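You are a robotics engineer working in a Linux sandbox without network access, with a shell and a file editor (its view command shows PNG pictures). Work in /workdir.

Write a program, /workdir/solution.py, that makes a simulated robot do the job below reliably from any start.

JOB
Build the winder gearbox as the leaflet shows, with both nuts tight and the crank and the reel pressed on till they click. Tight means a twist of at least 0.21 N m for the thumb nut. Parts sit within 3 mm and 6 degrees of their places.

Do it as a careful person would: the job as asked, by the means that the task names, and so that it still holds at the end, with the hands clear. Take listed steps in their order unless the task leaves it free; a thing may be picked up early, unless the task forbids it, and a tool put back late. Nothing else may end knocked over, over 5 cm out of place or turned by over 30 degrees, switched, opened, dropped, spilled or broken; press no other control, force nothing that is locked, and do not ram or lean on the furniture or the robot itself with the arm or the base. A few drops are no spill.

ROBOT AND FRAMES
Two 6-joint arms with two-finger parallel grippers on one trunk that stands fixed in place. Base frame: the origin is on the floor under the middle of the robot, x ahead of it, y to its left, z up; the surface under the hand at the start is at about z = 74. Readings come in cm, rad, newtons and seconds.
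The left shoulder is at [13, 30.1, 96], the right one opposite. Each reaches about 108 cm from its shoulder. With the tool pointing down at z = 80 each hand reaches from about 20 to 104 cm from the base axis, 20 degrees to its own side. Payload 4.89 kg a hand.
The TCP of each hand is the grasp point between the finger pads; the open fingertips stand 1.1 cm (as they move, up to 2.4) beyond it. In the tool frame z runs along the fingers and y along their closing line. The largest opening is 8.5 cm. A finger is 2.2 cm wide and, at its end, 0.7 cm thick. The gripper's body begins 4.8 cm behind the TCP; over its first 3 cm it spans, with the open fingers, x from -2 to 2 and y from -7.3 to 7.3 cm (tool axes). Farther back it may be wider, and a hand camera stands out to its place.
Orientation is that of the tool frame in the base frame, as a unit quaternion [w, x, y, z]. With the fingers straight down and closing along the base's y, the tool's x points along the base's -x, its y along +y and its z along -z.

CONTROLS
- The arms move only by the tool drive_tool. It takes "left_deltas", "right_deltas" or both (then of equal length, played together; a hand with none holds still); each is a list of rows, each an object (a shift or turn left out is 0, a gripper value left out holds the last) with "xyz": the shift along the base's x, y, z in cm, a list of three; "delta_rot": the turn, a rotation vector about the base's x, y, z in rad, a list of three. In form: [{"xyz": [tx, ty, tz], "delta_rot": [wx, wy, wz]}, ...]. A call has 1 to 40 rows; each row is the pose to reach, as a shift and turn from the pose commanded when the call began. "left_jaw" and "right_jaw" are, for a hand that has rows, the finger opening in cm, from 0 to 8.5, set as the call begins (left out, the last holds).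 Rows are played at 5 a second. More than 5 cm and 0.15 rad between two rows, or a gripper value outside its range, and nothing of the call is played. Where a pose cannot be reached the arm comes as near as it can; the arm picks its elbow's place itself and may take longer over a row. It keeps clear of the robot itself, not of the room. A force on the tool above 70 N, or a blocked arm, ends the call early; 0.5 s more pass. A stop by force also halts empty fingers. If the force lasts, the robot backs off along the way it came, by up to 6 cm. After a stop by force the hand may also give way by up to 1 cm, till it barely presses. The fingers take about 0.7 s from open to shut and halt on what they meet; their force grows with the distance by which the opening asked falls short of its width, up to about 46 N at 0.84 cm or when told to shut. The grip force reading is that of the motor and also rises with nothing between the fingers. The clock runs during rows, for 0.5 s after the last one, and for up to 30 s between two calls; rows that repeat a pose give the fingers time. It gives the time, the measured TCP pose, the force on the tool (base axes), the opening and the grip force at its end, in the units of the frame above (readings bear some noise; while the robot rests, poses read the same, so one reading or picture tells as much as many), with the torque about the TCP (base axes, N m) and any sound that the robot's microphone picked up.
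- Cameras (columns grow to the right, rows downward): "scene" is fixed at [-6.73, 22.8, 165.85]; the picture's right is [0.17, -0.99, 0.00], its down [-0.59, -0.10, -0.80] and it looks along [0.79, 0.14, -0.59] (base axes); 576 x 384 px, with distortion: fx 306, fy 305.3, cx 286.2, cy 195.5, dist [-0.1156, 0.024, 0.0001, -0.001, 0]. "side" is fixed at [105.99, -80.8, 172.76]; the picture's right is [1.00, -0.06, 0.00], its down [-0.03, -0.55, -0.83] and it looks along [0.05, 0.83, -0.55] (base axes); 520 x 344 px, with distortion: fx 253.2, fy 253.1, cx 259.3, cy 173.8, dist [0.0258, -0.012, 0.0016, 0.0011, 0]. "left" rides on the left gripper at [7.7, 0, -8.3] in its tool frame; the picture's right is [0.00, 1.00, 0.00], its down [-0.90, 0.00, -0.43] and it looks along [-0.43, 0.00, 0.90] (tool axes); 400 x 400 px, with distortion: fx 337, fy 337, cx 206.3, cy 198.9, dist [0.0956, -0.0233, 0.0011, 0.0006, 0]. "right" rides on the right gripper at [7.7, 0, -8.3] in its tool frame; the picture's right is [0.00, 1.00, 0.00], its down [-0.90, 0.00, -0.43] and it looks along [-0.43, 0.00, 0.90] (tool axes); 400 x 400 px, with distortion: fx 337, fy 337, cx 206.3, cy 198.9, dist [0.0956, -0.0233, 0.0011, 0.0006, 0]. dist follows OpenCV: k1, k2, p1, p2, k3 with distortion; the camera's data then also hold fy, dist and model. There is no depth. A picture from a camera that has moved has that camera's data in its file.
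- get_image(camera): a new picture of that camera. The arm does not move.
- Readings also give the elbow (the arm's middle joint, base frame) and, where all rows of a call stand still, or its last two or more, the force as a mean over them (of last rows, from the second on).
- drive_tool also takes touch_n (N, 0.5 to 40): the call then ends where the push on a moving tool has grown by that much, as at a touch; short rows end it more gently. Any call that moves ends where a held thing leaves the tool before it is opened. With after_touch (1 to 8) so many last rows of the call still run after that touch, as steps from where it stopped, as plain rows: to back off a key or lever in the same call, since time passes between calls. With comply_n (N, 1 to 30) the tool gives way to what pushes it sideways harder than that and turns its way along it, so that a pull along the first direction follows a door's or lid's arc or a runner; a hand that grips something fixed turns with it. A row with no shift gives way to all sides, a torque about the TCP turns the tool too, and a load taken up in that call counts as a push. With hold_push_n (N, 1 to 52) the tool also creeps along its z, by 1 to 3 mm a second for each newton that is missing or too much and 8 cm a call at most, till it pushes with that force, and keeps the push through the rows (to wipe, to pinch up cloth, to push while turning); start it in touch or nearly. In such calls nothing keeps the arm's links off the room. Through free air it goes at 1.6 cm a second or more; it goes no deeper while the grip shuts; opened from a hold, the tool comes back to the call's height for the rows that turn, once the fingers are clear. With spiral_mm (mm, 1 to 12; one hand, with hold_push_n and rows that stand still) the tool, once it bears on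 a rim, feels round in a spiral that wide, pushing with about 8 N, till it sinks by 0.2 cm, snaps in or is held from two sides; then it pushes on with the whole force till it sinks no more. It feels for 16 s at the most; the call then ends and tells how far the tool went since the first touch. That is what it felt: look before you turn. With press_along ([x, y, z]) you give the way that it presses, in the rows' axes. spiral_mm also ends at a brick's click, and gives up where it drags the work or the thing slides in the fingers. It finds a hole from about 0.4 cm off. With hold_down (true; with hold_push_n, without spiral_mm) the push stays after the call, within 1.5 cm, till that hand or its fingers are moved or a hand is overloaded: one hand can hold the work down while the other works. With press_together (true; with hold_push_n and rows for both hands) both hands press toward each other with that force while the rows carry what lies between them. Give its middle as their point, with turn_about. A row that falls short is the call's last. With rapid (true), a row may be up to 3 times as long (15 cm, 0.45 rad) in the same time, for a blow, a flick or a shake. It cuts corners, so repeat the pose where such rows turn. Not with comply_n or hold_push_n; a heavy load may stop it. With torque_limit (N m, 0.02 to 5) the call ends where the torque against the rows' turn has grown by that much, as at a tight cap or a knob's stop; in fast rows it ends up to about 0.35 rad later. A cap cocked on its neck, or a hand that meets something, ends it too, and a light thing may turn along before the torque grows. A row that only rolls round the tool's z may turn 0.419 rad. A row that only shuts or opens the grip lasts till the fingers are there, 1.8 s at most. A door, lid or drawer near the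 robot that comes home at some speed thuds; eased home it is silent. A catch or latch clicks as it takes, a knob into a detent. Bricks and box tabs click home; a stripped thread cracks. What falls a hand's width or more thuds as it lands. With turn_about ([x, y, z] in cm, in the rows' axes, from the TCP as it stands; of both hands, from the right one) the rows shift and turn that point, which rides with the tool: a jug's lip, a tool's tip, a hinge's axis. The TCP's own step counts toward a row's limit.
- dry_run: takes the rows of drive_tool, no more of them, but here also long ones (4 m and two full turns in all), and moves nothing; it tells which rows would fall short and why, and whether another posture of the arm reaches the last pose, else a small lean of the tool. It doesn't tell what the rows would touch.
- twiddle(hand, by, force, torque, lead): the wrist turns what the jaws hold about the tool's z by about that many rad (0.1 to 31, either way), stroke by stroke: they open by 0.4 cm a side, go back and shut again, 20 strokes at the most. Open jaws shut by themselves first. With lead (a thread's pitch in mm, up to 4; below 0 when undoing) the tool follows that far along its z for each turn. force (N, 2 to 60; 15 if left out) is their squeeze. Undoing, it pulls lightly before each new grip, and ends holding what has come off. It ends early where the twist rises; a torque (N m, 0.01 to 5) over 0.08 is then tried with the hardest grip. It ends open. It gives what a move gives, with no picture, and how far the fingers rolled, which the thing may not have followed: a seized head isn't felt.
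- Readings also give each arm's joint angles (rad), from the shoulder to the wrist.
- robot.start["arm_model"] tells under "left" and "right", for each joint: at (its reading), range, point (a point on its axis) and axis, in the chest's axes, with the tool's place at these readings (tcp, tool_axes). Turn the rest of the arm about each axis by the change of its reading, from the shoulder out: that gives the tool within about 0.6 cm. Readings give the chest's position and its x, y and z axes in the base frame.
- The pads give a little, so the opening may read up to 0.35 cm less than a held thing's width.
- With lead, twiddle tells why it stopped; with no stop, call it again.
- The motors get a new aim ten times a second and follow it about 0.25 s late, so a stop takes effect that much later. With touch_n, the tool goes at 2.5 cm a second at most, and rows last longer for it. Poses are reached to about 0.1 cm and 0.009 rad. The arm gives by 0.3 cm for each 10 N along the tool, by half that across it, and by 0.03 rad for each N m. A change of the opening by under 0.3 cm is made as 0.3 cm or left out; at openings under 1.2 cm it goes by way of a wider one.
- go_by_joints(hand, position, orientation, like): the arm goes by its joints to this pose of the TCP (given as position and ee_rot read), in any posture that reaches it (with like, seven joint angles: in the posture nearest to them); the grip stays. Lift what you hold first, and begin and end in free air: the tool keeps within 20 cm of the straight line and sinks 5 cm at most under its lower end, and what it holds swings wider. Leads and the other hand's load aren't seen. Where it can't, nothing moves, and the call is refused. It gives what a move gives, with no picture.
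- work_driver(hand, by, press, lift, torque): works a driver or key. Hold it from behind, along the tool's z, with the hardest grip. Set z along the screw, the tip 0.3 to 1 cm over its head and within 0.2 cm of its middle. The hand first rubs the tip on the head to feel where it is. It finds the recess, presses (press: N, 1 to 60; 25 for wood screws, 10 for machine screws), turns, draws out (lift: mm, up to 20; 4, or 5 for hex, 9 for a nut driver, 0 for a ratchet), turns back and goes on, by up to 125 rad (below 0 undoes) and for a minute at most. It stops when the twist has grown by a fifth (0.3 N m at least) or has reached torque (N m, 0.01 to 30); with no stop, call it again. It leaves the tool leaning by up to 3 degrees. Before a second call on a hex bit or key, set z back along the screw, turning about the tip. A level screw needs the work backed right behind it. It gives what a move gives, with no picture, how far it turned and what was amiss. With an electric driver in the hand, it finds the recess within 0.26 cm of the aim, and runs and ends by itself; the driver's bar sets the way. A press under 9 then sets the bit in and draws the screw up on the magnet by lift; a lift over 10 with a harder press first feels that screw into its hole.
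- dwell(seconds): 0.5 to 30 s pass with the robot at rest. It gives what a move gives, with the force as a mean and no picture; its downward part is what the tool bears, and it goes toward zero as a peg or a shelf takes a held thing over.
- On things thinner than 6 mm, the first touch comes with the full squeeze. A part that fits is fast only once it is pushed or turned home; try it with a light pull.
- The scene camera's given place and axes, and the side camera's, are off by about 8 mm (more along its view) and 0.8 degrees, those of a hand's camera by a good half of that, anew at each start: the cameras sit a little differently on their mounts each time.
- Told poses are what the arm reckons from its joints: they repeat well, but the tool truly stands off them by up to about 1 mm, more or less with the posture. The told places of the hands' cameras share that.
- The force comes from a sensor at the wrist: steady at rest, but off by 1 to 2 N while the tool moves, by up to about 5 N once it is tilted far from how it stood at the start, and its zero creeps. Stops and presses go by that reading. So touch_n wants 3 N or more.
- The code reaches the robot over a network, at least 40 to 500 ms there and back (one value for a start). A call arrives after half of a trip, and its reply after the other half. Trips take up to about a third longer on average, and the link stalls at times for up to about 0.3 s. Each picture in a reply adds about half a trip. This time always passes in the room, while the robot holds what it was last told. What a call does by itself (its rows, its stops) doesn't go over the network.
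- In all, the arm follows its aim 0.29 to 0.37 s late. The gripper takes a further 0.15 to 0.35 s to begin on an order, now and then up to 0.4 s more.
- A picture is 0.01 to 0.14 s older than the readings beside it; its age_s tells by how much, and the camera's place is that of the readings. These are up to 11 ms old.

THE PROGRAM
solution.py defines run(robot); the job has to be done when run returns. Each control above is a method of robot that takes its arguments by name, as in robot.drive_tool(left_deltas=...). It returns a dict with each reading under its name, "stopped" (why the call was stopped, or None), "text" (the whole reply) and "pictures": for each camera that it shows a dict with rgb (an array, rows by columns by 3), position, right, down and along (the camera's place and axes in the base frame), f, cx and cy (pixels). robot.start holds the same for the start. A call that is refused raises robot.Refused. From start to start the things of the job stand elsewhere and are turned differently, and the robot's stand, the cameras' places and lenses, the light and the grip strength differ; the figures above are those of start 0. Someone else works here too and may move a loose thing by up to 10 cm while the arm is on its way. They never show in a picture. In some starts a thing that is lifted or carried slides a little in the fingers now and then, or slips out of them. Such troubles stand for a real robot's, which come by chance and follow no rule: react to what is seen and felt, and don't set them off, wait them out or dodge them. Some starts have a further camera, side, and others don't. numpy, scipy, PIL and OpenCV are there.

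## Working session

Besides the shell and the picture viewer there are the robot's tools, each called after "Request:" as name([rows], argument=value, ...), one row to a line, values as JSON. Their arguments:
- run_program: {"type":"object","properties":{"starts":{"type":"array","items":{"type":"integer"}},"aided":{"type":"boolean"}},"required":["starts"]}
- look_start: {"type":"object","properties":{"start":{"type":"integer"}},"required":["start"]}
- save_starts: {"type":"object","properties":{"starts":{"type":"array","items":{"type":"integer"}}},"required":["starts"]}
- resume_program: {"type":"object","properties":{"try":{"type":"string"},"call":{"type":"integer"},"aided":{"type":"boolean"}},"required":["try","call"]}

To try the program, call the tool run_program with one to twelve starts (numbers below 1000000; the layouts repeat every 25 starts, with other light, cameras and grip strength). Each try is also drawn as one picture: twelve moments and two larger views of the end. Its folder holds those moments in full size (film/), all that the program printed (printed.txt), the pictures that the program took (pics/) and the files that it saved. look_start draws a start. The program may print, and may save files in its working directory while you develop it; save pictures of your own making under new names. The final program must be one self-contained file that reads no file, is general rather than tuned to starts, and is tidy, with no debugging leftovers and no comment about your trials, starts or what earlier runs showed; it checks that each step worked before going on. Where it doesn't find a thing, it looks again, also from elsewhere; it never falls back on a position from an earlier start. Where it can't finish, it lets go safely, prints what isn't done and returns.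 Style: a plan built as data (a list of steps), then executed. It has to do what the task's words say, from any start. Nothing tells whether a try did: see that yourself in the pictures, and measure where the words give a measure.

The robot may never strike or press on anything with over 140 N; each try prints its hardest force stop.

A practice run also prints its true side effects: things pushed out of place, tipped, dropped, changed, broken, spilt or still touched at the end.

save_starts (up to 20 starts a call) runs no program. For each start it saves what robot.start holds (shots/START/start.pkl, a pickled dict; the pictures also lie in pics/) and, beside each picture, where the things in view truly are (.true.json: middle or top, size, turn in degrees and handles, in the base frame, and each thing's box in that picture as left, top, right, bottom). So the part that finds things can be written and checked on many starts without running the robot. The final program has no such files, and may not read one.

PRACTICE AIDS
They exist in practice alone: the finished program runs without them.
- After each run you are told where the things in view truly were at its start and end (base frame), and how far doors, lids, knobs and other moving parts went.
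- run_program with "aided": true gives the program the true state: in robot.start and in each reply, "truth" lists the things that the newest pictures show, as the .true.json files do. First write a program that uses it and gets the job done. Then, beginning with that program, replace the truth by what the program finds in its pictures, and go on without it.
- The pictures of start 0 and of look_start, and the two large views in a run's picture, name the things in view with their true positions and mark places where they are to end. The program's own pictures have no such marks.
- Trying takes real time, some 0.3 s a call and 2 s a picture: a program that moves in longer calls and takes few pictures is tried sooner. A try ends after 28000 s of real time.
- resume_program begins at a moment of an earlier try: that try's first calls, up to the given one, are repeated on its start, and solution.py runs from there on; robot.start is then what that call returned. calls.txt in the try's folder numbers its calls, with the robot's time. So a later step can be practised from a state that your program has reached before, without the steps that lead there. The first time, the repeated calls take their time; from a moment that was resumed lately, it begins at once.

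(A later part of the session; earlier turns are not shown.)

```bash
cd /workdir; cat src/f_see.py
```

```text
# ---------------------------------------------------------------- finding parts in pictures

def ramp(values, zero, one):
    return np.clip((values - zero) / (one - zero), 0, 1)


def log_tones(view):
    red, green, blue = np.moveaxis(np.log(cv2.GaussianBlur(view.rgb, (0, 0), 0.6) + 6), -1, 0)
    return np.dstack([(red + green + blue) / 3, red - green, green - blue])


def wood_hue(views):
    """The board's hue in this camera, from views of the plate."""
    spots = np.array([[x, y, 0] for x in range(-12, 13) for y in (-5.5, 6, 7, 8)])
    samples = []
    for view in views:
        pixels = view.project(spots)
        samples += list(view.sample(log_tones(view), pixels)[view.within(pixels) & (pixels[:, 1] < 250)])
    return np.median(samples, 0)[1:]


def add_colours(view, hue):
    """Tells for each pixel how much it looks like each of the parts' colours, against the wood near it."""
    def spread(image, sigma):
        small = cv2.resize(image, None, fx=0.25, fy=0.25, interpolation=cv2.INTER_AREA)
        return cv2.resize(cv2.GaussianBlur(small, (0, 0), sigma / 4), tuple(view.size))

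    tones = log_tones(view)
    wood = np.zeros_like(tones) + np.float32([np.percentile(tones[..., 0], 75), *hue])
    for tolerance, sigma in (((0.9, 0.08, 0.14), 40), ((0.6, 0.07, 0.11), 14)):
        weight = np.float32(np.all(np.abs(tones - wood) < tolerance, -1))
        wood = (spread(tones * weight[..., None], sigma) + 0.01 * wood) / (spread(weight, sigma)[..., None] + 0.01)
    light, u, v = np.moveaxis(tones - wood, -1, 0)
    neutral = ramp(u + v, -0.07, -0.25) * ramp(u, -0.38, -0.26) * ramp(v, -0.55, -0.4)
    white = ramp(light, -0.65, -0.25)
    for surface, brightest in ((PLATE, -0.05), (RACK, 0.3)):
        near = surface.skin[view.within(view.project(surface.skin), -100)]
        on_metal = view.paint([near] if len(near) else [], 2)
        weight = np.float32(on_metal) * neutral
        for tolerance in (0.35, 0.2, 0.2):
            metal = np.minimum(spread(light * weight, 16) / (spread(weight, 16) + 0.001), brightest)
            weight = np.float32(on_metal & (np.abs(light - metal) < tolerance)) * neutral
        white = np.where(on_metal, ramp(light - metal, 0.15, 0.35), white)
    view.colours = {
        "red": ramp(u, 0.12, 0.45) * ramp(v - 0.35 * u, 0.1, -0.05),
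        "orange": ramp(u, 0.08, 0.28) * ramp(v - 0.35 * u, -0.08, 0.04),
        "yellow": ramp(v, 0.1, 0.36) * ramp(u, 0.32, 0.2) * ramp(u, -0.25, -0.12),
        "green": ramp(u, -0.1, -0.35) * ramp(v, -0.12, 0),
        "blue": ramp(v, -0.25, -0.45) * ramp(u, -0.12, -0.22),
        "teal": ramp(u, -0.2, -0.3) * ramp(v - 0.5 * u, -0.42, -0.3) * ramp(v, 0.1, 0),
        "white": neutral * white,
        "slate": neutral * ramp(light, 0.2, -0.05),
        "black": np.maximum(neutral * ramp(light, 0.1, -0.15), ramp(light, -0.6, -1.0) * ramp(np.abs(u), 0.35, 0.2)),
        "wood": ramp(np.abs(u), 0.13, 0.07) * ramp(np.abs(v), 0.22, 0.12) * ramp(light, -0.9, -0.6)}
    view.light, view.hidden = light.copy(), fingers_in(view, 2)


def round_kernel(width):
    return cv2.getStructuringElement(cv2.MORPH_ELLIPSE, (int(width) // 2 * 2 + 1,) * 2)


def shade(view, colour, gaps):
    """A colour's map with gaps of so many pixels closed; undecided where the fingers are."""
    key = colour, int(gaps) // 2
    if key not in view.shades:
        image = np.where(view.hidden, 0, view.colours[colour]).astype(np.float32)
        view.shades[key] = np.where(view.hidden, 0.4, cv2.morphologyEx(image, cv2.MORPH_CLOSE, round_kernel(gaps)))
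    return view.shades[key]


class Sketch:
    """How a part at some pose looks in a view: a small picture of its colours' numbers."""
    VAGUE = 9

    def __init__(self, view, kind, pose):
        self.view, self.kind, self.pose = view, kind, pose
        self.scale = view.scale(pose(kind.middle))
        self.eye, self.is_plugged = pose.local(view.camera.p), False
        by_face = kind.face and abs(pose.axis[2]) > 0.85
        self.colours = [kind.face, *kind.colours[1:]] if by_face else kind.colours
        pieces = []
        for solid in sorted(kind.solids, key=lambda s: s.half[2] - abs(s.middle[2] - self.eye[2])):
            number = 1 + kind.colours.index(solid.colour)
            if by_face or (kind.shiny and abs(pose.axis[2]) > 0.6):
                pieces += [(solid.cloud, self.VAGUE)] * (not kind.is_slim)
                pieces.append((solid.head if self.eye[2] > 0 else solid.foot, number))
            elif kind.shiny:
                pieces += [(solid.cloud, self.VAGUE), (solid.cloud * [*(1 - 0.085 / solid.half[:2]), 1], number)]
            else:
                pieces.append((solid.cloud, number))
        for shaft in SHAFTS if kind.bores[1] and pose.axis[2] > 0.98 else ():
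            tip = shaft.head[0, 2] - pose.p[2]
            if shaft.distance(pose.p) < -0.1 and tip > kind.height:
                pieces.append((disc(0.42, kind.height, tip).cloud, self.VAGUE))
                self.is_plugged = True
        self.pieces = [(cloud, view.project(pose(cloud)), number) for cloud, number in pieces]
        pixels = np.vstack([piece[1] for piece in self.pieces])
        self.band = max(2, round(0.3 * self.scale))
        self.corner = np.int32(np.floor(pixels.min(0))) - self.band - 2
        self.numbers = np.zeros(np.int32(pixels.max(0) - self.corner + self.band + 3)[::-1], np.uint8)
        for _, pixels, number in self.pieces:
            self.fill(self.numbers, pixels, number)

    def fill(self, image, pixels, number):
        cv2.fillConvexPoly(image, cv2.convexHull(np.int32((pixels - self.corner) * 16)), number, shift=4)

    def mouth(self, count=24):
        """The rim of the bore, if the camera looks into it."""
        above = self.eye[2] > self.kind.middle[2]
        centre, radius = above * self.kind.height * Z, self.kind.bores[int(above)]
        if not radius or self.is_plugged or unit(self.eye - centre)[2] * (1 if above else -1) < 0.3:
            return None
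        return Edges.circle(centre, radius, np.linspace(0, 2 * np.pi, count, endpoint=False), BRIGHTER)

    def likeness(self, reach):
        """How well the picture matches the sketch for each shift of up to `reach` pixels: 1 at best."""
        def compare(image, inside, around):
            size = np.array(self.numbers.shape[::-1]) + 2 * reach
            window = cv2.getRectSubPix(image, tuple(size), tuple(self.corner - reach + (size - 1) / 2))
            return cv2.matchTemplate(window, np.float32(inside - around / max(around.sum(), 1)), cv2.TM_CCORR)

        def beside(mask, width):
            return cv2.dilate(np.uint8(mask), round_kernel(2 * width)) > mask

        bore, mouth = np.zeros_like(self.numbers), self.mouth()
        if mouth is not None:
            self.fill(bore, self.view.project(self.pose(mouth.points)), 1)
        numbers, around = np.where(bore, self.VAGUE, self.numbers), beside(self.numbers > 0, self.band)
        area = max(np.sum((numbers > 0) & (numbers < self.VAGUE)), 1)
        total = sum(compare(shade(self.view, colour, self.kind.gaps * self.scale), (numbers == number) / area,
                            around if number == 1 else 0 * around)
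                    for number, colour in enumerate(self.colours, 1))
        if mouth is None:
            return total
        darker = -compare(self.view.light, bore / bore.sum(), beside(bore > 0, 0.7 * self.band))
        return 0.75 * total + 0.25 * np.minimum(darker / 0.55, 0.9)

    def outline(self, number):
        """The edges where the colour with this number ends."""
        def number_at(pixels):
            columns, rows = np.int32(pixels - self.corner + 0.5).T
            return self.numbers[rows, columns]

        parts = []
        for cloud, pixels, _ in (piece for piece in self.pieces if piece[2] == number):
            hull = cv2.convexHull(np.float32(pixels), returnPoints=False)[:, 0]
            hull = np.append(hull, hull[0])
            length = np.r_[0, np.cumsum(np.linalg.norm(np.diff(pixels[hull], axis=0), axis=1))]
            stations = np.arange(1, length[-1], max(2.0, length[-1] / 60))
            index = np.searchsorted(length, stations) - 1
            a, b = hull[index], hull[index + 1]
            share = ((stations - length[index]) / np.diff(length)[index])[:, None]
            points, spots = cloud[a] + share * (cloud[b] - cloud[a]), pixels[a] + share * (pixels[b] - pixels[a])
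            normal = unit((pixels[b] - pixels[a])[:, ::-1] * [1, -1])
            normal *= np.sign(((spots - pixels.mean(0)) * normal).sum(1, keepdims=True))
            edges = Edges(points, unit(cloud[b] - cloud[a]), unit(points - cloud.mean(0)),
                          np.tile([-1.0, 0, 0], (len(points), 1)))
            parts.append(edges[(number_at(spots - 1.2 * normal) == number) & (number_at(spots + 2 * normal) != number)])
        return Edges.join(parts)

    def matches(self, reach):
        view, found = self.view, []
        for number, colour in enumerate(self.colours, 1):
            image = 100 * shade(view, colour, self.kind.gaps * self.scale)[..., None].repeat(3, -1)
            found.append(Match(view, unhidden(view, self.outline(number), self.pose, view.hidden), self.pose, reach, image))
        if self.mouth() is not None:
            found.append(Match(view, unhidden(view, self.mouth(), self.pose, view.hidden), self.pose, reach))
        for x, radius in self.kind.holes:
            rim = Edges.circle([x, 0, self.kind.height], radius, np.linspace(0, 2 * np.pi, 16, endpoint=False))
            found.append(Match(view, unhidden(view, rim, self.pose, view.hidden), self.pose, reach))
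        return found


def nudged(kind, pose, step):
    return pose.turned(step[3:], pose(kind.middle)).shifted(step[:3])


def refine(views, kind, pose, freedom, reaches=(0.4, 0.25, 0.15, 0.1)):
    """Fits a pose to the edges in the views.  Each row of `freedom` is a shift and turn that it may well be off by."""
    start, values = pose, np.zeros(len(freedom))
    for reach in reaches:
        sketches = [Sketch(view, kind, pose) for view in views]
        matches = [match for sketch in sketches for match in sketch.matches(max(reach * sketch.scale, 1.5))]
        weights = np.concatenate([match.weight for match in matches])

        def misses(v):
            moved = nudged(kind, start, v @ freedom)
            return np.concatenate([match.misses(moved) for match in matches])

        now = misses(values)
        slopes = np.column_stack([(misses(values + 0.01 * e) - now) / 0.01 for e in np.eye(len(values))])
        step = np.zeros(len(values))
        for _ in range(4):
            trust = 0.3 * weights / (1 + ((now + slopes @ step) / max(reach * sketches[0].scale / 3, 0.6)) ** 2)
            step = -np.linalg.solve(slopes.T * trust @ slopes + np.eye(len(values)), slopes.T * trust @ now + values)
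        values = values + step
        pose = nudged(kind, start, values @ freedom)
    return pose


def rating(views, kind, pose):
    """How well the views bear out the part at this pose: near 1 if they do, near 0 if not."""
    marks = []
    for view in views:
        sketch = Sketch(view, kind, pose)
        matches = sketch.matches(1.5)
        support = sum(match.support(pose) for match in matches) / (sum(match.count for match in matches) + 3)
        marks.append(0.7 * sketch.likeness(0)[0, 0] + 0.3 * support)
    return float(np.mean(marks))


ANYHOW = np.diag([0.4, 0.4, 0.3, 0.3, 0.3, 0.3])
LEVEL = ANYHOW[[0, 1, 5]]


def guesses(views, kind, pixel, span, ground):
    """For each stance, the pose near this pixel of the first view that matches all the views best."""
    first, found = views[0], []
    ray = first.on_plane([pixel], np.arange(9, TABLE - 0.1, -0.25)[:, None])
    floor = max(ray[np.argmax(ground.gap(ray, 1.9) < 0.2), 2], 0)
    anchor = first.on_plane([pixel], floor + 1)[0]
    for R in kind.stances():
        likeness = Sketch(first, kind, Pose(anchor - R @ kind.middle, R)).likeness(span)
        _, best, _, shift = cv2.minMaxLoc(likeness)
        found.append((best, R, first.project(anchor) + shift - span))
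    found.sort(key=lambda guess: -guess[0])
    upright = max((guess for guess in found if guess[1][2, 2] > 0.99), key=lambda guess: guess[0])
    heights, rated = np.arange(max(floor - 4, TABLE), floor + 5, 0.2), []
    for best, R, spot in [upright] + [guess for guess in found[:25] if guess is not upright]:
        middles = first.on_plane([spot], heights[:, None])
        marks = np.full(len(middles), best)
        for view in views[1:]:
            middle = first.on_plane([spot], anchor[2])[0]
            reach = int(3 * view.scale(middle))
            likeness = Sketch(view, kind, Pose(middle - R @ kind.middle, R)).likeness(reach)
            marks += view.sample(likeness, view.project(middles) - view.project(middle) + reach)
        gap = ground.gap(middles[:, None] + (kind.skin[::3] - kind.middle) @ R.T).min(1)
        marks = marks / len(views) - 0.08 * np.abs(gap)
        rated.append((marks.max(), Pose(middles[marks.argmax()] - R @ kind.middle, R)))
    return rated


def unrest(kind, pose, ground):
    """A penalty for a pose in which the part would hang in the air, stick in the ground or fall over."""
    skin = pose(kind.skin)
    gaps = ground.gap(skin)
    feet = cv2.convexHull(np.float32(skin[gaps < gaps.min() + 0.35, :2]))
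    overhang = -cv2.pointPolygonTest(feet, pose(kind.balance)[:2].tolist(), True)
    is_askew = kind.reversible and 1e-6 < abs(pose.axis[2]) < 0.09
    return float(0.08 * max(abs(gaps.min()) - 0.15, 0) + 0.1 * ramp(overhang, 0.3, 0.8) + 0.07 * is_askew
                 + kind.topples(pose.tilt))


def judge(views, kind, pose, is_level, ground):
    """The part as the views show it near this pose: level on the ground, upright or on its side, or else lying anyhow."""
    if is_level and kind.reversible and abs(pose.axis[2]) < 0.7:
        R = turn(heading(pose.axis) * Z) @ turn(np.pi / 2 * Y)
        pose = Pose(pose(kind.middle) - R @ kind.middle, R)
        under = ground.under(pose(np.linspace(0, kind.height * Z, 7)) + Z)
        pose.p[2] = np.median(under) + kind.solids[0].half[0]
    elif is_level:
        pose = Pose(pose.p, turn(heading(pose.R[:, 0]) * Z))
        under = ground.under(pose(kind.feet) + 1.3 * Z)
        pose.p[2] = np.max(under) if kind is COVER else np.percentile(under, 50, method="higher")
    pose = refine(views, kind, pose, LEVEL if is_level else ANYHOW)
    if kind.reversible and pose.axis[2] < 0:
        pose = Thing(kind, pose).flipped().pose
    score = rating(views, kind, pose) + (0.1 if kind is COVER else 0.05) * is_level - unrest(kind, pose, ground)
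    for hole in RACK_HOLES:
        if kind is AXLE and pose.tilt < 0.01 and np.linalg.norm(pose.p - hole) < 0.4:
            pose = Pose(hole)
    return Thing(kind, pose, score)


def recognise(views, kind, pixel, span, ground, least=0.35):
    """The part of this kind that the views show within `span` pixels of this pixel of the first, if any."""
    rated = guesses(views, kind, pixel, span, ground)
    things, tried = [judge(views, kind, rated[0][1], True, ground)] if rated[0][0] > least else [], []
    for mark, pose in sorted(rated, key=lambda guess: -guess[0]):
        apart = [np.linalg.norm(rotvec(other.R.T @ pose.R)) if not kind.is_round else
                 np.linalg.norm(other.axis - pose.axis) for other in tried]
        if mark > least and len(tried) < 5 and min(apart, default=1) > 0.3:
            tried.append(pose)
            things.append(judge(views, kind, pose, False, ground))
            if kind.reversible and things[-1].pose.axis[2] < 0.35:
                things.append(judge(views, kind, things[-1].pose, True, ground))
    return max(things, key=lambda thing: thing.score, default=None)


def recognise_cover(views, pixels, ground):
    """The cover, from the patch of its colour in the first view."""
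    poses = []
    for height in (0.3, 1.5, 3.0, 4.5, 6.0, 7.5):
        centre, size, angle = cv2.minAreaRect(np.float32(views[0].on_plane(pixels, height)[:, :2]))
        R = turn(np.radians(angle + 90 * (size[1] > size[0])) * Z)
        poses += [Pose([*centre, height - 0.3], R @ turn(roll * X)) for roll in (0, -0.45, 0.45, -0.9, 0.9)]
    poses.sort(key=lambda pose: unrest(COVER, pose, ground)
               - np.mean([Sketch(view, COVER, pose).likeness(6).max() for view in views]))
    things = []
    for pose in poses[:4]:
        pose = refine(views, COVER, pose, 2 * ANYHOW, (1.0, 0.7, 0.5))
        things += [judge(views, COVER, pose, is_level, ground) for is_level in (True, False)]
    return max(things, key=lambda thing: thing.score)


def crank_angle(view, hub):
    """The heading of the arm of the crank that stands at this place."""
    poses = [Pose(hub, turn(angle * Z)) for angle in np.arange(-np.pi, np.pi, 0.15)]
    best = max(poses, key=lambda pose: Sketch(view, CRANK, pose).likeness(3).max())
    return heading(refine([view], CRANK, best, LEVEL).R[:, 0])


def slide(view, kind, pose):
    """How far from this pose the picture shows the part between the fingers, and how surely it shows it there."""
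    across, closing, along = view.tool.R.T
    freedom = np.array([[*(0.3 * across), 0, 0, 0], [*(0.05 * closing), 0, 0, 0], [*(0.3 * along), 0, 0, 0],
                        [0, 0, 0, *(0.15 * closing)]])
    fitted, ends = refine([view], kind, pose, freedom), [0 * Z, kind.height * Z]
    return np.linalg.norm(fitted(ends) - pose(ends), axis=1).max(), rating([view], kind, fitted)


def has_slid(view, kind, pose):
    shift, mark = slide(view, kind, pose)
    return shift > (0.5 if kind is CRANK else 0.33) or mark < (0.22 if kind is SHORT_SPACER else 0.45)


ZONE = Solid((-46, 46), (-16, 27), (-5, 10))       # where loose parts may lie
GREYS = (None, "white", "black", "teal")            # colours that a picture does not tell well apart


def shown(view, points):
    """Whether the view shows nearly all of these points."""
    pixels = view.project(points)
    return np.mean(view.within(pixels) & (view.sample(np.float32(view.hidden), pixels) < 0.5)) > 0.85


def spot_things(views, kinds, known, ground, near, least, on_top=False):
    """The parts of these kinds that the first view shows besides the known things, fitted to all the views.

    With `on_top` they are looked for on the plate, the rack and the cover too.
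    """
    first, things = views[0], []
    scale = first.scale(first.on_plane([first.centre], 0)[0])
    for colour in dict.fromkeys(kind.colours[0] for kind in kinds):
        alike = GREYS if colour in GREYS else (colour,)
        taken = [thing.pose(solid.cloud) for thing in known for solid in thing.kind.solids if solid.colour in alike
                 and not (on_top and solid in (PLATE, RACK, *COVER.solids))]
        mask = np.uint8((first.colours[colour] > 0.5) & ~first.hidden)
        if colour == "teal":
            mask = cv2.morphologyEx(mask, cv2.MORPH_CLOSE, round_kernel(scale))
        else:
            mask &= ~first.paint(taken, 3)
        if colour == "white":
            cover = np.uint8(first.paint([thing.pose(COVER.skin) for thing in known if thing.kind is COVER]))
            mask &= 1 - cv2.morphologyEx(cover, cv2.MORPH_GRADIENT, round_kernel(0.5 * scale))
        grain = 0.9 if colour == "black" else 0.25 if kinds == [AXLE] else 0
        mask = cv2.morphologyEx(mask, cv2.MORPH_OPEN, round_kernel(grain * scale)) > 0
        waiting = list(blobs(mask))
        while waiting:
            pixels = waiting.pop()
            spot = first.on_plane([pixels.mean(0)], 0.5)[0]
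            area, extent = len(pixels) / first.scale(spot) ** 2, np.ptp(pixels, axis=0).max() / first.scale(spot)
            if ZONE.distance(spot) > 0 or (near is not None and np.linalg.norm((spot - near[0])[:2]) > near[1]):
                continue
            found = []
            for kind in kinds:
                size = 0.7 if kind.is_slim else kind.radius
                if kind.colours[0] == colour and 0.13 * size ** 2 < area and 0.6 * size < extent < 4 * kind.radius + 1:
                    span = int(first.scale(spot) * max(0.4 * extent, (0.9 if kind.is_slim else 0.6) * kind.radius))
                    found.append(recognise_cover(views, pixels, ground) if kind is COVER else
                                 recognise(views, kind, pixels.mean(0), span, ground))
            best = max(filter(None, found), key=lambda thing: thing.score, default=None)
            if best and best.score > least:
                things += [best] if best.kind is COVER or shown(first, best.pose(best.kind.cloud)) else []
                rest = np.zeros_like(mask)
                rest[pixels[:, 1], pixels[:, 0]] = True
                waiting += [blob for blob in blobs(rest & ~first.paint(best.clouds(), 3)) if len(blob) < 0.8 * len(pixels)]
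    return things


def spot_clutter(views, known):
    """Boxes round whatever else stands about: patches of the table that no view shows as bare wood."""
    xs, ys = np.arange(-56, 56, 0.5), np.arange(-13, 26, 0.5)
    cells = np.dstack([*np.meshgrid(xs, ys), np.zeros((len(ys), len(xs)))])
    cells[..., 2] = np.where(BOARD.distance(cells) > 0, TABLE, 0)
    seen, bare = np.zeros((2, len(ys), len(xs)), bool)
    for view in views:
        pixels = view.project(cells)
        covered = view.hidden | view.paint([cloud for thing in known for cloud in thing.clouds()], 5)
        shown = view.within(pixels) & (view.sample(np.float32(covered), pixels) < 0.1)
        seen |= shown
        bare |= shown & (view.sample(view.colours["wood"], pixels) > 0.5)
    clutter = []
    for patch in blobs(cv2.morphologyEx(np.uint8(seen & ~bare), cv2.MORPH_OPEN, np.ones((3, 3), np.uint8))):
        centre, size, angle = cv2.minAreaRect(np.float32(cells[patch[:, 1], patch[:, 0], :2]))
        x, y = np.array(size) / 2 + 0.4
        box = Solid((-x, x), (-y, y), (TABLE, min(1 + 1.2 * min(x, y), 7.0)))
        clutter.append(Thing(Kind("clutter", [box]), Pose([*centre, 0], turn(np.radians(angle) * Z))))
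    return clutter
```

```bash
cd /workdir; cat src/g_grasp.py src/h_bench.py
```

```text
# ---------------------------------------------------------------- room for the hand, and grips

def mirrored(rows):
    return np.array([[sx * x, sy * y, z] for x, y, z in rows for sx in (-1, 1) for sy in (-1, 1)])


def finger_points(jaw):
    """Points on the fingers in the tool frame, the corners of the tips first."""
    y, tip = jaw / 2, finger_tip(jaw)
    return mirrored([(1.1, y, tip), (1.1, y + 0.7, tip), (0.4, y, tip), (0.4, y + 0.7, tip)]
                    + [(1.1, y + out, tip - back) for back in (0.6, 1.3, 2.2, 3.2) for out in (0, 0.7)]
                    + [(0.8, y + 1.35, tip - 1.2), (0.9, y + 1.6, tip - 2.3), (0.9, y + 1.6, tip - 3.5)])


def body_points(jaw):
    """Points on the knuckles, the gripper's body, the camera and the wrist in the tool frame."""
    y, tip = jaw / 2, finger_tip(jaw)
    ring = level(np.linspace(0, 2 * np.pi, 12, endpoint=False))
    return np.vstack([mirrored([(1.8, y + 1.4, tip - 4.0), (1.8, 0.8 * y + 3.1, tip - 4.3), (1.8, 5 + 0.5 * y, -4),
                                (1.8, 6.3 + 0.25 * y, -6.5), (1.8, 1.2, -4.8), (1.8, 3.5, -4.8)]),
                      [[x, side, z] for x, z in ((-5.3, -6.6), (-5.7, -10), (6.5, -8), (9, -8.2), (10, -11))
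                       for side in (-2.2, 0, 2.2)],
                      3.8 * ring - 7.8 * Z, 4.5 * ring - 13 * Z, 6 * ring - 18 * Z, 7 * ring - 25 * Z])


def carried(p, R, points):
    """These points of the tool frame at each of the tool's poses."""
    return p[..., None, :] + np.einsum("...ij,nj->...ni", R, points)


class Terrain:
    """The height of everything on the bench, with its outline widened by each of three margins."""
    CORNER, CELL, SHAPE = np.array([-65.0, -35.0]), 0.125, (720, 1040)
    TIGHT, LOOSE, WIDE = 0.15, 0.55, 1.3

    def __init__(self, things):
        clouds = sorted([BOARD.cloud] + [cloud for thing in things for cloud in thing.clouds()], key=lambda c: c[:, 2].max())
        ys = self.CORNER[1] + self.CELL * np.arange(self.SHAPE[0])
        back = np.clip(2.4 * (ys - 26), TABLE, 30)        # the leaflet and the partition behind the board
        self.maps = {}
        for margin in (self.TIGHT, self.LOOSE, self.WIDE):
            heights = np.full(self.SHAPE, TABLE, np.float32)
            for cloud in clouds:
                hull = cv2.convexHull(np.int32((cloud[:, :2] - self.CORNER) / self.CELL + 0.5))
                cv2.fillConvexPoly(heights, hull, cloud[:, 2].max())
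                cv2.polylines(heights, [hull], True, cloud[:, 2].max(), int(2 * margin / self.CELL))
            self.maps[margin] = np.maximum(heights, back[:, None])

    def above(self, points, margin):
        """How high the lowest of each set of points stands over what is under it."""
        cells = np.int32((points[..., :2] - self.CORNER) / self.CELL + 0.5)
        rows, columns = np.clip(cells[..., 1], 0, self.SHAPE[0] - 1), np.clip(cells[..., 0], 0, self.SHAPE[1] - 1)
        return (points[..., 2] - self.maps[margin][rows, columns]).min(-1)

    def room(self, p, R, jaws, margin):
        """The hand's least height over everything, at each pose of the tool."""
        fingers = np.vstack([finger_points(jaw) for jaw in jaws])
        return np.minimum(self.above(carried(p, R, fingers), margin),
                          self.above(carried(p, R, body_points(max(jaws))), self.WIDE) - 0.3)


@dataclass
class Grip:
    kind: Kind
    tool: Pose          # the tool in the part's frame
    width: float
    opening: float      # the opening before the part is taken and after it is let go
    up: np.ndarray      # what is up in the part's frame when it is put down as nearly upright as can be
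    is_true: bool       # the part sits truly enough in the fingers to be put in
    is_rough: bool = False      # the part will shift as the fingers close

    @property
    def load(self):
        """Points on the part in the tool frame."""
        return self.tool.local(self.kind.skin[::2])

    @property
    def upright(self):
        """The part's axes over the plate: the fingers close along y, with the camera toward +x."""
        spin = heading(np.cross(Z, self.tool.R[:, 1]))
        return np.eye(3) if self.kind is CRANK else turn(-spin * Z)


ROUGH = 11.0        # the least cost of a rough grip


def band_grips(band, pitch, turns):
    """The tool's places and axes in the part's frame that take this band at this pitch, and what each costs."""
    R = tool_axes(0.0, pitch * Y)
    tips = np.array([[u, 0, v] for u in np.arange(-1.8, 1.81, 0.15 if abs(pitch) < 0.4 else 0.1)
                     for v in np.arange(band.foot - 1.6, band.head + 1.2, 0.1 if abs(pitch) < 0.4 else 0.2)])
    line = np.array([[[u, 0, v] for v in np.linspace(band.foot, band.head, 12)] for u in (-band.spread, band.spread)])
    on_pad = (line[None] - tips[:, None, None]) @ R
    depth = np.minimum(1.1 - np.abs(on_pad[..., 0]), np.minimum(-on_pad[..., 2], on_pad[..., 2] + 3.3))
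    length = band.head - band.foot
    contact = np.clip(depth / 0.25, 0, 1).min(1).mean(1) * length
    hold = np.minimum(contact / min(length, 1.0), 1)
    cost = (3 * (1 - hold) - 0.3 * np.minimum(contact, 2) + 0.5 * np.abs(on_pad[..., 0].mean((1, 2)))
            - 0.03 * tips[:, 2] + 0.7 * abs(pitch) + band.cost)
    p = tips - finger_tip(band.width) * R[:, 2]
    good = (hold > 0.2) & (carried(p, R, finger_points(band.width)[:8])[..., 2].min(-1) >= band.floor)
    spins = Rotation.from_rotvec(turns[:, None] * Z).as_matrix()
    return (band.frame((p[good] @ spins.transpose(0, 2, 1)).reshape(-1, 3)),
            np.repeat(band.frame.R @ spins @ R, good.sum(), 0), np.tile(cost[good], len(turns)))


def likely_grips(thing, band, pitch, terrain, arm):
    """Rows of cost, place, axes, up and trueness for the best grips of this band and pitch within the arm's reach."""
    kind, pose = thing.kind, thing.pose
    resting = np.clip(pitch, *np.radians((-70, 50) if kind.is_slim else (-60, 48)))     # the steepest over a flat top
    if kind.topples(abs(resting - pitch)):
        return []
    turns = np.linspace(0, 2 * np.pi, 24 if band.is_round else 2, endpoint=False)
    if band.is_round and not thing.is_flat:
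        turns = turns + heading(Z @ pose.R)
    p, R, cost = band_grips(band, pitch, turns)
    where, axes = pose(p), pose.R @ R
    able = axes[:, 2, 2] < -0.45
    able[able] = arm.reaches(where[able], axes[able])
    corners = finger_points(band.width)[:8]
    able[able] = terrain.above(carried(where[able], axes[able], corners), terrain.TIGHT) > kind.clearance
    if not able.any():
        return []
    p, R, cost, where, axes = (column[able] for column in (p, R, cost, where, axes))
    lean = 1 + axes[:, 2, 2]
    cost += 0.3 * lean + 2.4 * lean ** 2 + np.abs(axes[:, 2, 1]) + 0.06 * np.abs(arm.posture(where, axes)[1])
    true = np.full(len(p), thing.is_flat and abs(pitch) <= kind.slant + 0.01)
    if kind is CRANK:
        true &= (band is kind.bands[0]) & (np.abs(R[:, 1, 1]) > 0.99)
    up = np.sin(resting) * -R[:, :, 0] - np.cos(resting) * R[:, :, 2]
    drop = (up @ kind.cloud.T).min(1) - np.einsum("nki,ni->nk", carried(p, R, corners), up).min(1)
    cost += ~true * (2.5 + 3 * np.maximum(drop, 0) + 4 * abs(resting - pitch))
    return [(cost[i], p[i], R[i], up[i], true[i]) for i in np.argsort(cost)[:1000]]


def free_grips(thing, width, rows, terrain):
    """Those of the grips whose way in is free of the part itself and of its neighbours, each with its cost."""
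    cost, p, R, up, true = map(np.array, zip(*rows))
    way = np.stack([p - back * R[:, :, 2] for back in (0, 1.2, 2.4, 3.6)])
    where, axes = thing.pose(way), thing.pose.R @ R
    closing = thing.kind.distance(carried(p, R, finger_points(width + 0.6))).min(1)
    found = []
    for spare, penalty in ((1.8, 0.0), (0.9, 0.4)):
        opening = min(width + spare, 8.5)
        hand = np.vstack([finger_points(opening), body_points(opening)[:24]])
        own = thing.kind.distance(carried(way, R, hand)).min((0, 2))
        tight, loose = (terrain.room(where, axes, (width, opening), margin).min(0)
                        for margin in (terrain.TIGHT, terrain.LOOSE))
        total = cost + penalty + 5 * np.maximum(0.2 - tight, 0) + 0.5 * (loose < 0.1) + 2 * np.maximum(0.45 - own, 0)
        found += [(total[i], Grip(thing.kind, Pose(p[i], R[i]), width, opening, up[i], true[i]))
                  for i in np.nonzero((own > 0.2) & (closing > 0.2) & (tight > thing.kind.clearance))[0]]
    return found


def rough_grips(thing, terrain, arm):
    """Grips, with their costs, that pinch the part anyhow, to lay it down where there is more room."""
    kind, pose, rows = thing.kind, thing.pose, {}
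    body = kind.middle if kind.is_round else kind.solids[0].middle
    for lean in [0 * X] + [angle * level(a) for angle in (0.3, 0.6) for a in np.arange(0, 6.2, np.pi / 4)]:
        for axes in (tool_axes(spin, lean) for spin in np.arange(0, 6.2, np.pi / 8)):
            R = pose.R.T @ axes
            skin = (kind.skin - body) @ R
            width = np.ceil(8 * np.abs(skin[np.abs(skin[:, 0]) < 1.1, 1]).max(initial=0.3)) / 4
            for depth in (1.0, 0.7, 0.4, 0.2):
                p = body + (depth - finger_tip(min(width, 7))) * R[:, 2]
                cost = ROUGH + np.linalg.norm(lean) + 0.5 * width + 2 * (1 - depth) + abs(axes[2, 1])
                if width < 7 and arm.reaches(pose(p), axes):
                    rows.setdefault(width, []).append((cost, p, R, Z @ pose.R, False))
    return [(cost, replace(grip, is_rough=True))
            for width in rows for cost, grip in free_grips(thing, width, rows[width], terrain)]


def choose_grip(thing, terrain, arm, surcharge):
    """The part, named from the end that is to be on top, and its cheapest grip."""
    best = (np.inf, None, None)

    def consider(way_up, grips):
        nonlocal best
        for cost, grip in sorted(grips, key=lambda row: row[0]):
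            if cost < best[0]:
                best = min(best, (cost + surcharge(way_up, grip), way_up, grip), key=lambda row: row[0])

    for way_up in [thing, thing.flipped()] if thing.kind.reversible and thing.pose.tilt > 0.5 else [thing]:
        for band in thing.kind.bands:
            tilt = (way_up.pose @ band.frame).tilt
            rows = sorted((row for pitch in np.radians(np.arange(-180, 180, 10)) if abs(abs(pitch) - tilt) < 1.1
                           for row in likely_grips(way_up, band, pitch, terrain, arm)), key=lambda row: row[0])
            while rows and rows[0][0] < best[0]:
                consider(way_up, free_grips(way_up, band.width, rows[:300], terrain))
                rows = rows[300:]
    if best[0] > ROUGH:
        consider(thing, rough_grips(thing, terrain, arm))
    if best[2] is None:
        raise Trouble(f"the fingers cannot get at the {thing.kind.name}")
    return best[1:]


# ---------------------------------------------------------------- what stands where

def weeded(things):
    """Of things that claim the same place, only the best."""
    kept = []
    for thing in sorted(things, key=lambda thing: -thing.score):
        if all(np.linalg.norm((thing.middle - other.middle)[:2]) > 1.0
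               and min(other.distance(thing.middle), thing.distance(other.middle)) > 0.3 for other in kept):
            kept.append(thing)
    return kept


class Bench:
    """The things on the bench, as the pictures have shown them."""

    def __init__(self):
        self.fitted, self.clutter = [], []
        self.loose = [Thing(AXLE, Pose(hole)) for hole in RACK_HOLES] + [Thing(COVER, Pose(COVER_REST))]
        self.strays = set()      # the kinds of which a part has gone astray and may lie anywhere

    def terrain(self, without=None):
        return Terrain([thing for thing in [FIXTURES] + self.fitted + self.clutter + self.loose if thing is not without])

    def ground(self, kind):
        return Ground(self.fitted + [thing for thing in self.loose if thing.kind is COVER and kind is not COVER])

    def count(self, kind):
        return sum(thing.kind is kind and thing.score > SURE for thing in self.loose)

    def forget(self, thing):
        self.loose = [other for other in self.loose if other is not thing]

    def notice(self, views, kinds, spot=None, radius=np.inf):
        """Brings the loose parts within `radius` of the spot up to date with these views."""
        near = None if spot is None else (spot, radius)
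        racked = [thing for thing in self.loose if thing.is_racked]
        in_sight = [thing for thing in self.loose if thing not in racked
                    and (thing.kind is not COVER or len(views) > 1 or COVER in self.strays)
                    and (spot is None or np.linalg.norm((thing.middle - spot)[:2]) < radius)
                    and all(shown(view, thing.pose(thing.kind.skin)) for view in views)]
        again = [judge(views, thing.kind, thing.pose, thing.is_level, self.ground(thing.kind)) for thing in in_sight]
        kept = [thing for thing in self.loose if thing not in in_sight] + [thing for thing in again if thing.score > MAYBE]
        known = [FIXTURES] + self.fitted + racked + [thing for thing in kept if thing.kind is COVER]
        scattered = [kind for kind in kinds if kind not in (AXLE, COVER, *self.strays)]
        found = spot_things(views, scattered, known, self.ground(None), near, MAYBE)
        for kind in kinds:
            if kind in self.strays:
                found += spot_things(views, [kind], known, self.ground(kind), near, MAYBE + 0.08, on_top=True)
        self.loose = weeded(kept + found)
```

```bash
cd /workdir; sed -n 1,270p src/i_build.py
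```

```text
# ---------------------------------------------------------------- the work

@dataclass(eq=False)
class Step:
    """Something to be done, by the builder's method `action`, with a part on the plate's middle line."""
    action: str
    kind: Kind
    x: float
    seat: float                 # the height of the part's underside when it has been lowered
    entry: float = None         # and when it meets its hole or shaft
    slack: float = 0.15         # how far above its seat it may be let go

    def __str__(self):
        return f"{self.action.replace('_', ' ')} the {self.kind.name} at x = {self.x:+.1f} cm"

    def tool(self, grip, height):
        """The tool's pose with the part's underside at this height."""
        return Pose([self.x, 0, height], grip.upright) @ grip.tool


SCOUTING = ((0, 0, 0), (0, -0.35, 0), (0.4, 0, 0), (-0.4, 0, 0), (0, 0.3, 0))      # leans of the hand
PLATE_VIEWS = ((-1.57, 0.0, 30, 8.5), (-1.57, 0.35, 26, 2.0), (0.0, -0.26, 25, 4.0), (1.57, 0.0, 25, 8.5))
SURVEY = ((-32, -4), (-32, 10), (-11, 16), (-11, -4), (11, -4), (11, 16), (31, 14), (31, -4))
# Rounds of a search: the camera's spin in a new survey, the rating worth a closer look, and the rating to be reached.
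SEARCHES = ((None, 0.64, SURE), (0.0, MAYBE, SURE), (0.8, MAYBE, 0.6), (-0.8, MAYBE, 0.55))
TIGHT, THREAD, THREAD_ANGLE = 0.3, 1.25, 37.5       # a nut's twist in N m, its pitch in mm, and its way down


def find_kit(robot):
    """Looks for the plate with both hands; gives the arm on its side, steered in the kit's frame."""
    arms = sorted((Arm(robot, hand) for hand in ("left", "right")), key=lambda arm: -abs(arm.aim.p[1]))
    for arm in arms:
        start, side = arm.aim, -arm.sign
        arm.go(start.shifted(max(106 - start.p[2], 0) * Z), Pose([45, 35 * side, 106], DOWN), settle=2)
    for lean in SCOUTING:
        for arm in arms:
            arm.go(Pose(arm.aim.p, turn(lean) @ DOWN), settle=2)
            frame = spot_plate(arm.look(), 77.0)
            if frame:
                arm = min(arms, key=lambda arm: np.linalg.norm(arm.hub - frame.p))
                arm.frame = frame
                return arm
    raise Failure("the base plate is nowhere to be seen")


class Builder:
    ATTEMPTS = 10

    def __init__(self, arm, plan):
        self.arm, self.bench = arm, Bench()
        self.unplaced = [step for step in plan if step.entry]
        self.hue = self.grip = None
        self.mislaid = None     # the part that is to be looked for if the hand turns out to be empty
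        self.tried = []         # the tool's poses at the grips made in this step
        self.alarms = 0         # how often a picture has shown in this step that the part has moved

    # ---- moving

    def move(self, *goals, **options):
        """Moves through free air."""
        stopped = self.arm.go(*goals, **options)
        if stopped:
            raise Trouble(f"a move was cut short ({stopped.split(';')[0]})")

    def room(self, terrain, poses):
        """The least height of the hand and its load over everything, at these poses."""
        p, R = np.array([pose.p for pose in poses]), np.array([pose.R for pose in poses])
        room = terrain.room(p, R, (self.arm.jaw,) if self.grip else (1.0, 4.5, 8.5), terrain.WIDE).min()
        return min(room, terrain.above(carried(p, R, self.grip.load), terrain.WIDE).min() - 0.7) if self.grip else room

    def raised(self, pose, height=-np.inf):
        """The pose at this height or above, drawn in toward the shoulder until the arm reaches it."""
        pose = pose.shifted(max(height - pose.p[2], 0) * Z)
        inward = level(heading(self.arm.hub - pose.p))
        while self.arm.posture(pose.p, pose.R)[0] < 0.5:
            pose = pose.shifted(0.2 * inward)
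        return pose

    def travel(self, goal, jaw=None):
        """Goes up, across and down to the goal, no higher than is needed."""
        terrain, start = self.bench.terrain(), self.arm.aim
        for height in np.arange(min(start.p[2], goal.p[2], 35), 36, 1.0):
            over_start, over_goal = self.raised(start, height), self.raised(goal, height)
            if self.room(terrain, [over_start] + self.arm.path(over_start, over_goal, 1.0)) > 1.0:
                break
        if over_start.p[2] > start.p[2] + 0.1:
            self.move(over_start, settle=0)
        self.move(over_goal, over_goal, goal, jaw=jaw, settle=2)
        if not self.arm.is_at(goal):
            raise Trouble("the arm fell short of its goal")

    def backed_off(self, tool, jaw, least):
        """The nearest pose back along the fingers at which the hand is above everything."""
        terrain = self.bench.terrain()
        for back in np.arange(least, 9, 0.5):
            pose = tool.shifted(-back * tool.axis)
            if terrain.room(pose.p, pose.R, (jaw,), terrain.LOOSE) > 0.6:
                break
        return self.raised(pose)

    def withdraw(self):
        """Draws the open fingers back."""
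        arm = self.arm
        self.move(self.raised(arm.aim.shifted(-arm.aim.axis)), step=0.5, settle=0)
        self.move(self.backed_off(arm.aim, arm.jaw, 2.0), step=1.5)

    # ---- looking

    def look(self):
        view = self.arm.look()
        add_colours(view, self.hue)
        return view

    def view(self, target, distance, pixel=(206, 160), spin=0.0):
        """Takes a picture that shows the target at this pixel, from as near this distance and as plumb as can be."""
        arm, terrain = self.arm, self.bench.terrain()
        outward = level(heading(target - arm.hub))
        ray = arm.mount.R @ unit([(pixel[0] - 206) / 337, (pixel[1] - 199) / 337, 1])
        ways = [(farther, lean) for farther in range(0, 14, 2) for lean in np.radians(np.arange(-35, 50, 5))]
        for farther, lean in sorted(ways, key=lambda way: way[0] + 25 * way[1] ** 2):
            R = tool_axes(heading(-outward) + spin, lean * np.cross(outward, Z))
            pose = Pose(target - R @ (arm.mount.p + (distance + farther) * ray), R)
            if arm.reaches(pose.p, R, 1.5) and self.room(terrain, [pose]) > 2:
                self.travel(pose, 8.5)
                return self.look()
        return None

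    def measure_kit(self):
        """Finds the kit's frame and the camera's mount exactly."""
        arm, views = self.arm, []
        for spin, pitch, distance, jaw in PLATE_VIEWS:
            R = tool_axes(spin) @ turn(-pitch * Y)
            self.move(Pose(PLATE_TOP * Z - R @ (MOUNT.p + distance * MOUNT.axis), R), jaw=jaw, settle=2)
            views.append(arm.look())
            if len(views) == 1:
                arm.frame = arm.frame @ (spot_plate(views[0], PLATE_TOP) or Pose())
        frame, mount, quality = calibrate(views, arm.frame, MOUNT)
        if quality < 0.5:
            raise Trouble("the base plate could not be measured")
        arm.frame, arm.mount, self.hue = frame, mount, wood_hue(views)

    @property
    def kinds(self):
        """The kinds to look out for: of the parts still to be fitted, and of the last one fitted."""
        return list(dict.fromkeys([step.kind for step in self.unplaced] + [thing.kind for thing in self.bench.fitted[-1:]]))

    def surplus(self, kind):
        """How many more loose parts of this kind are in sight than are still to be fitted."""
        return self.bench.count(kind) - sum(step.kind is kind for step in self.unplaced)

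    def survey(self, spin=0.0):
        """Looks over the whole board and its surroundings."""
        views = list(filter(None, (self.view(np.array([x, y, 0.0]), 33, spin=spin) for x, y in SURVEY)))
        for view in views:
            self.bench.notice([view], self.kinds)
        self.bench.clutter = spot_clutter(views, [FIXTURES] + self.bench.fitted + self.bench.loose)

    def look_round(self, thing):
        """Looks over the surroundings of the place where a part has gone missing."""
        self.bench.strays.add(thing.kind)
        view = self.view(thing.middle * [1, 1, 0], 33)
        if view:
            self.bench.notice([view], self.kinds, thing.middle, 16.0)

    def search(self, thing, surplus):
        """Looks for a missing part round its place, and then all over, unless this surplus of its kind is in sight."""
        self.look_round(thing)
        if self.surplus(thing.kind) < surplus:
            self.survey()

    def inspect(self, thing, spin, sure):
        """Looks at a part from near by, from two sides; gives it, if it is there, and the views."""
        distance, apart = (34, 30) if thing.kind is COVER else (20, 100)
        views = [self.view(thing.middle, distance, (206 + side * apart, 170), spin) for side in (-1, 1)]
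        if not all(views):
            return None, []
        self.bench.notice(views, self.kinds, thing.middle, 5.0)
        found = [other for other in self.bench.loose if other.kind is thing.kind and other.score > sure
                 and np.linalg.norm(other.middle - thing.middle) < 1.5]
        return (found[0] if found else None), views

    def find(self, kind):
        """A loose part of this kind, freshly seen, and the views that show it.  One that is in the way comes first."""
        def promise(thing):
            return min(thing.score, 0.75) + 0.2 * (PLATE.distance(thing.middle * [1, 1, 0]) < 2)

        for spin, worth, sure in SEARCHES:
            if spin is not None:
                self.bench.strays.add(kind)
                self.survey(spin)
            doubted = []
            for _ in range(6):
                rest = [thing for thing in self.bench.loose if thing.kind is kind and promise(thing) > worth
                        and all(np.linalg.norm(thing.middle - spot) > 1.5 for spot in doubted)]
                if not rest:
                    break
                likely = max(rest, key=lambda thing: promise(thing) - 0.001 * np.linalg.norm(thing.middle - self.arm.aim.p))
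                thing, views = (likely, []) if likely.is_racked else self.inspect(likely, spin or 0.0, sure)
                if thing:
                    return thing, views
                doubted.append(likely.middle)
                if likely.score > SURE:
                    self.look_round(likely)
        raise Failure(f"no {kind.name} is to be seen")

    def alarm(self, message):
        """Acts on what a picture seems to show, unless pictures keep crying wolf."""
        self.alarms += 1
        if self.alarms <= 3:
            raise Trouble(message)

    # ---- handling

    @property
    def is_holding(self):
        return self.grip is not None and self.arm.jaw > 0.3

    @property
    def held(self):
        """The part in the fingers, where the grip puts it."""
        return Thing(self.grip.kind, self.arm.pose @ self.grip.tool.inverse())

    def pick(self, step):
        """Takes a part for this step."""
        arm = self.arm
        seen, views = self.find(step.kind)

        def surcharge(thing, grip):
            tool, places = thing.pose @ grip.tool, [step.tool(grip, height) for height in (step.seat, step.entry + 2)]
            if grip.is_true and not all(arm.reaches(place.p, place.R) for place in places):
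                return np.inf
            return sum(2 * np.exp(-np.linalg.norm(rotvec(tool.R @ tried.R.T)) / 0.6)
                       for tried in self.tried if np.linalg.norm(tool.p - tried.p) < 3)

        thing, grip = choose_grip(seen, self.bench.terrain(seen), arm, surcharge)
        self.mislaid = seen
        self.tried.append(thing.pose @ grip.tool)
        self.travel(self.backed_off(thing.pose @ grip.tool, grip.opening, 3.0), grip.opening)
        view = self.look()
        if views:
            if rating([view], thing.kind, refine([view], thing.kind, thing.pose, LEVEL)) < MAYBE - 0.1:
                self.alarm(f"the {thing.kind.name} is no longer where it was")
            elif thing.is_level:
                thing.pose = refine([view], thing.kind, thing.pose, LEVEL)
            else:
                thing.pose = refine(views + [view], thing.kind, thing.pose, ANYHOW / 2)
        tool = thing.pose @ grip.tool
        self.move(self.raised(tool.shifted(-3 * tool.axis)), settle=0)
        arm.go(tool, step=0.5, touch_n=6)
        if np.linalg.norm(arm.pose.p - tool.p) > 0.3:
            raise Trouble(f"the fingers did not get down to the {thing.kind.name}")
        arm.set_jaw(0)
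        if not (arm.jaw > 0.4 if grip.is_rough else -0.4 < arm.jaw - grip.width < 0.2):
            raise Trouble(f"the fingers closed to {arm.jaw:.2f} cm, which is not the {thing.kind.name}")
        self.bench.forget(seen)
        self.grip = replace(grip, tool=thing.pose.inverse() @ arm.pose, width=arm.jaw)
        self.move(self.raised(arm.aim, arm.aim.p[2] + 1.5), step=0.5, settle=0)

    def resting_place(self):
        """The part's pose on a free spot of the board where the hand can put it down and take it again."""
        arm, grip, terrain = self.arm, self.grip, self.bench.terrain()
        if grip.kind is COVER:
            return Pose(COVER_REST, grip.upright)
        lean = turn(swing(grip.up, Z))
        lowest = min((grip.kind.cloud @ grip.up).min(), (grip.tool(finger_points(grip.width)) @ grip.up).min())
        spots = np.array([[x, y, 0] for x in np.arange(-28, 29, 2.0) for y in np.arange(-5, 14, 2.0)])
        things = [FIXTURES] + self.bench.fitted + self.bench.clutter + self.bench.loose
        free = np.min([thing.distance(spots + 0.5 * Z) for thing in things], 0)
        cost = -np.minimum(free, grip.kind.radius + 4) + 0.03 * np.linalg.norm(spots - arm.aim.p, axis=1)
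        for spot in spots[np.argsort(cost)]:
```

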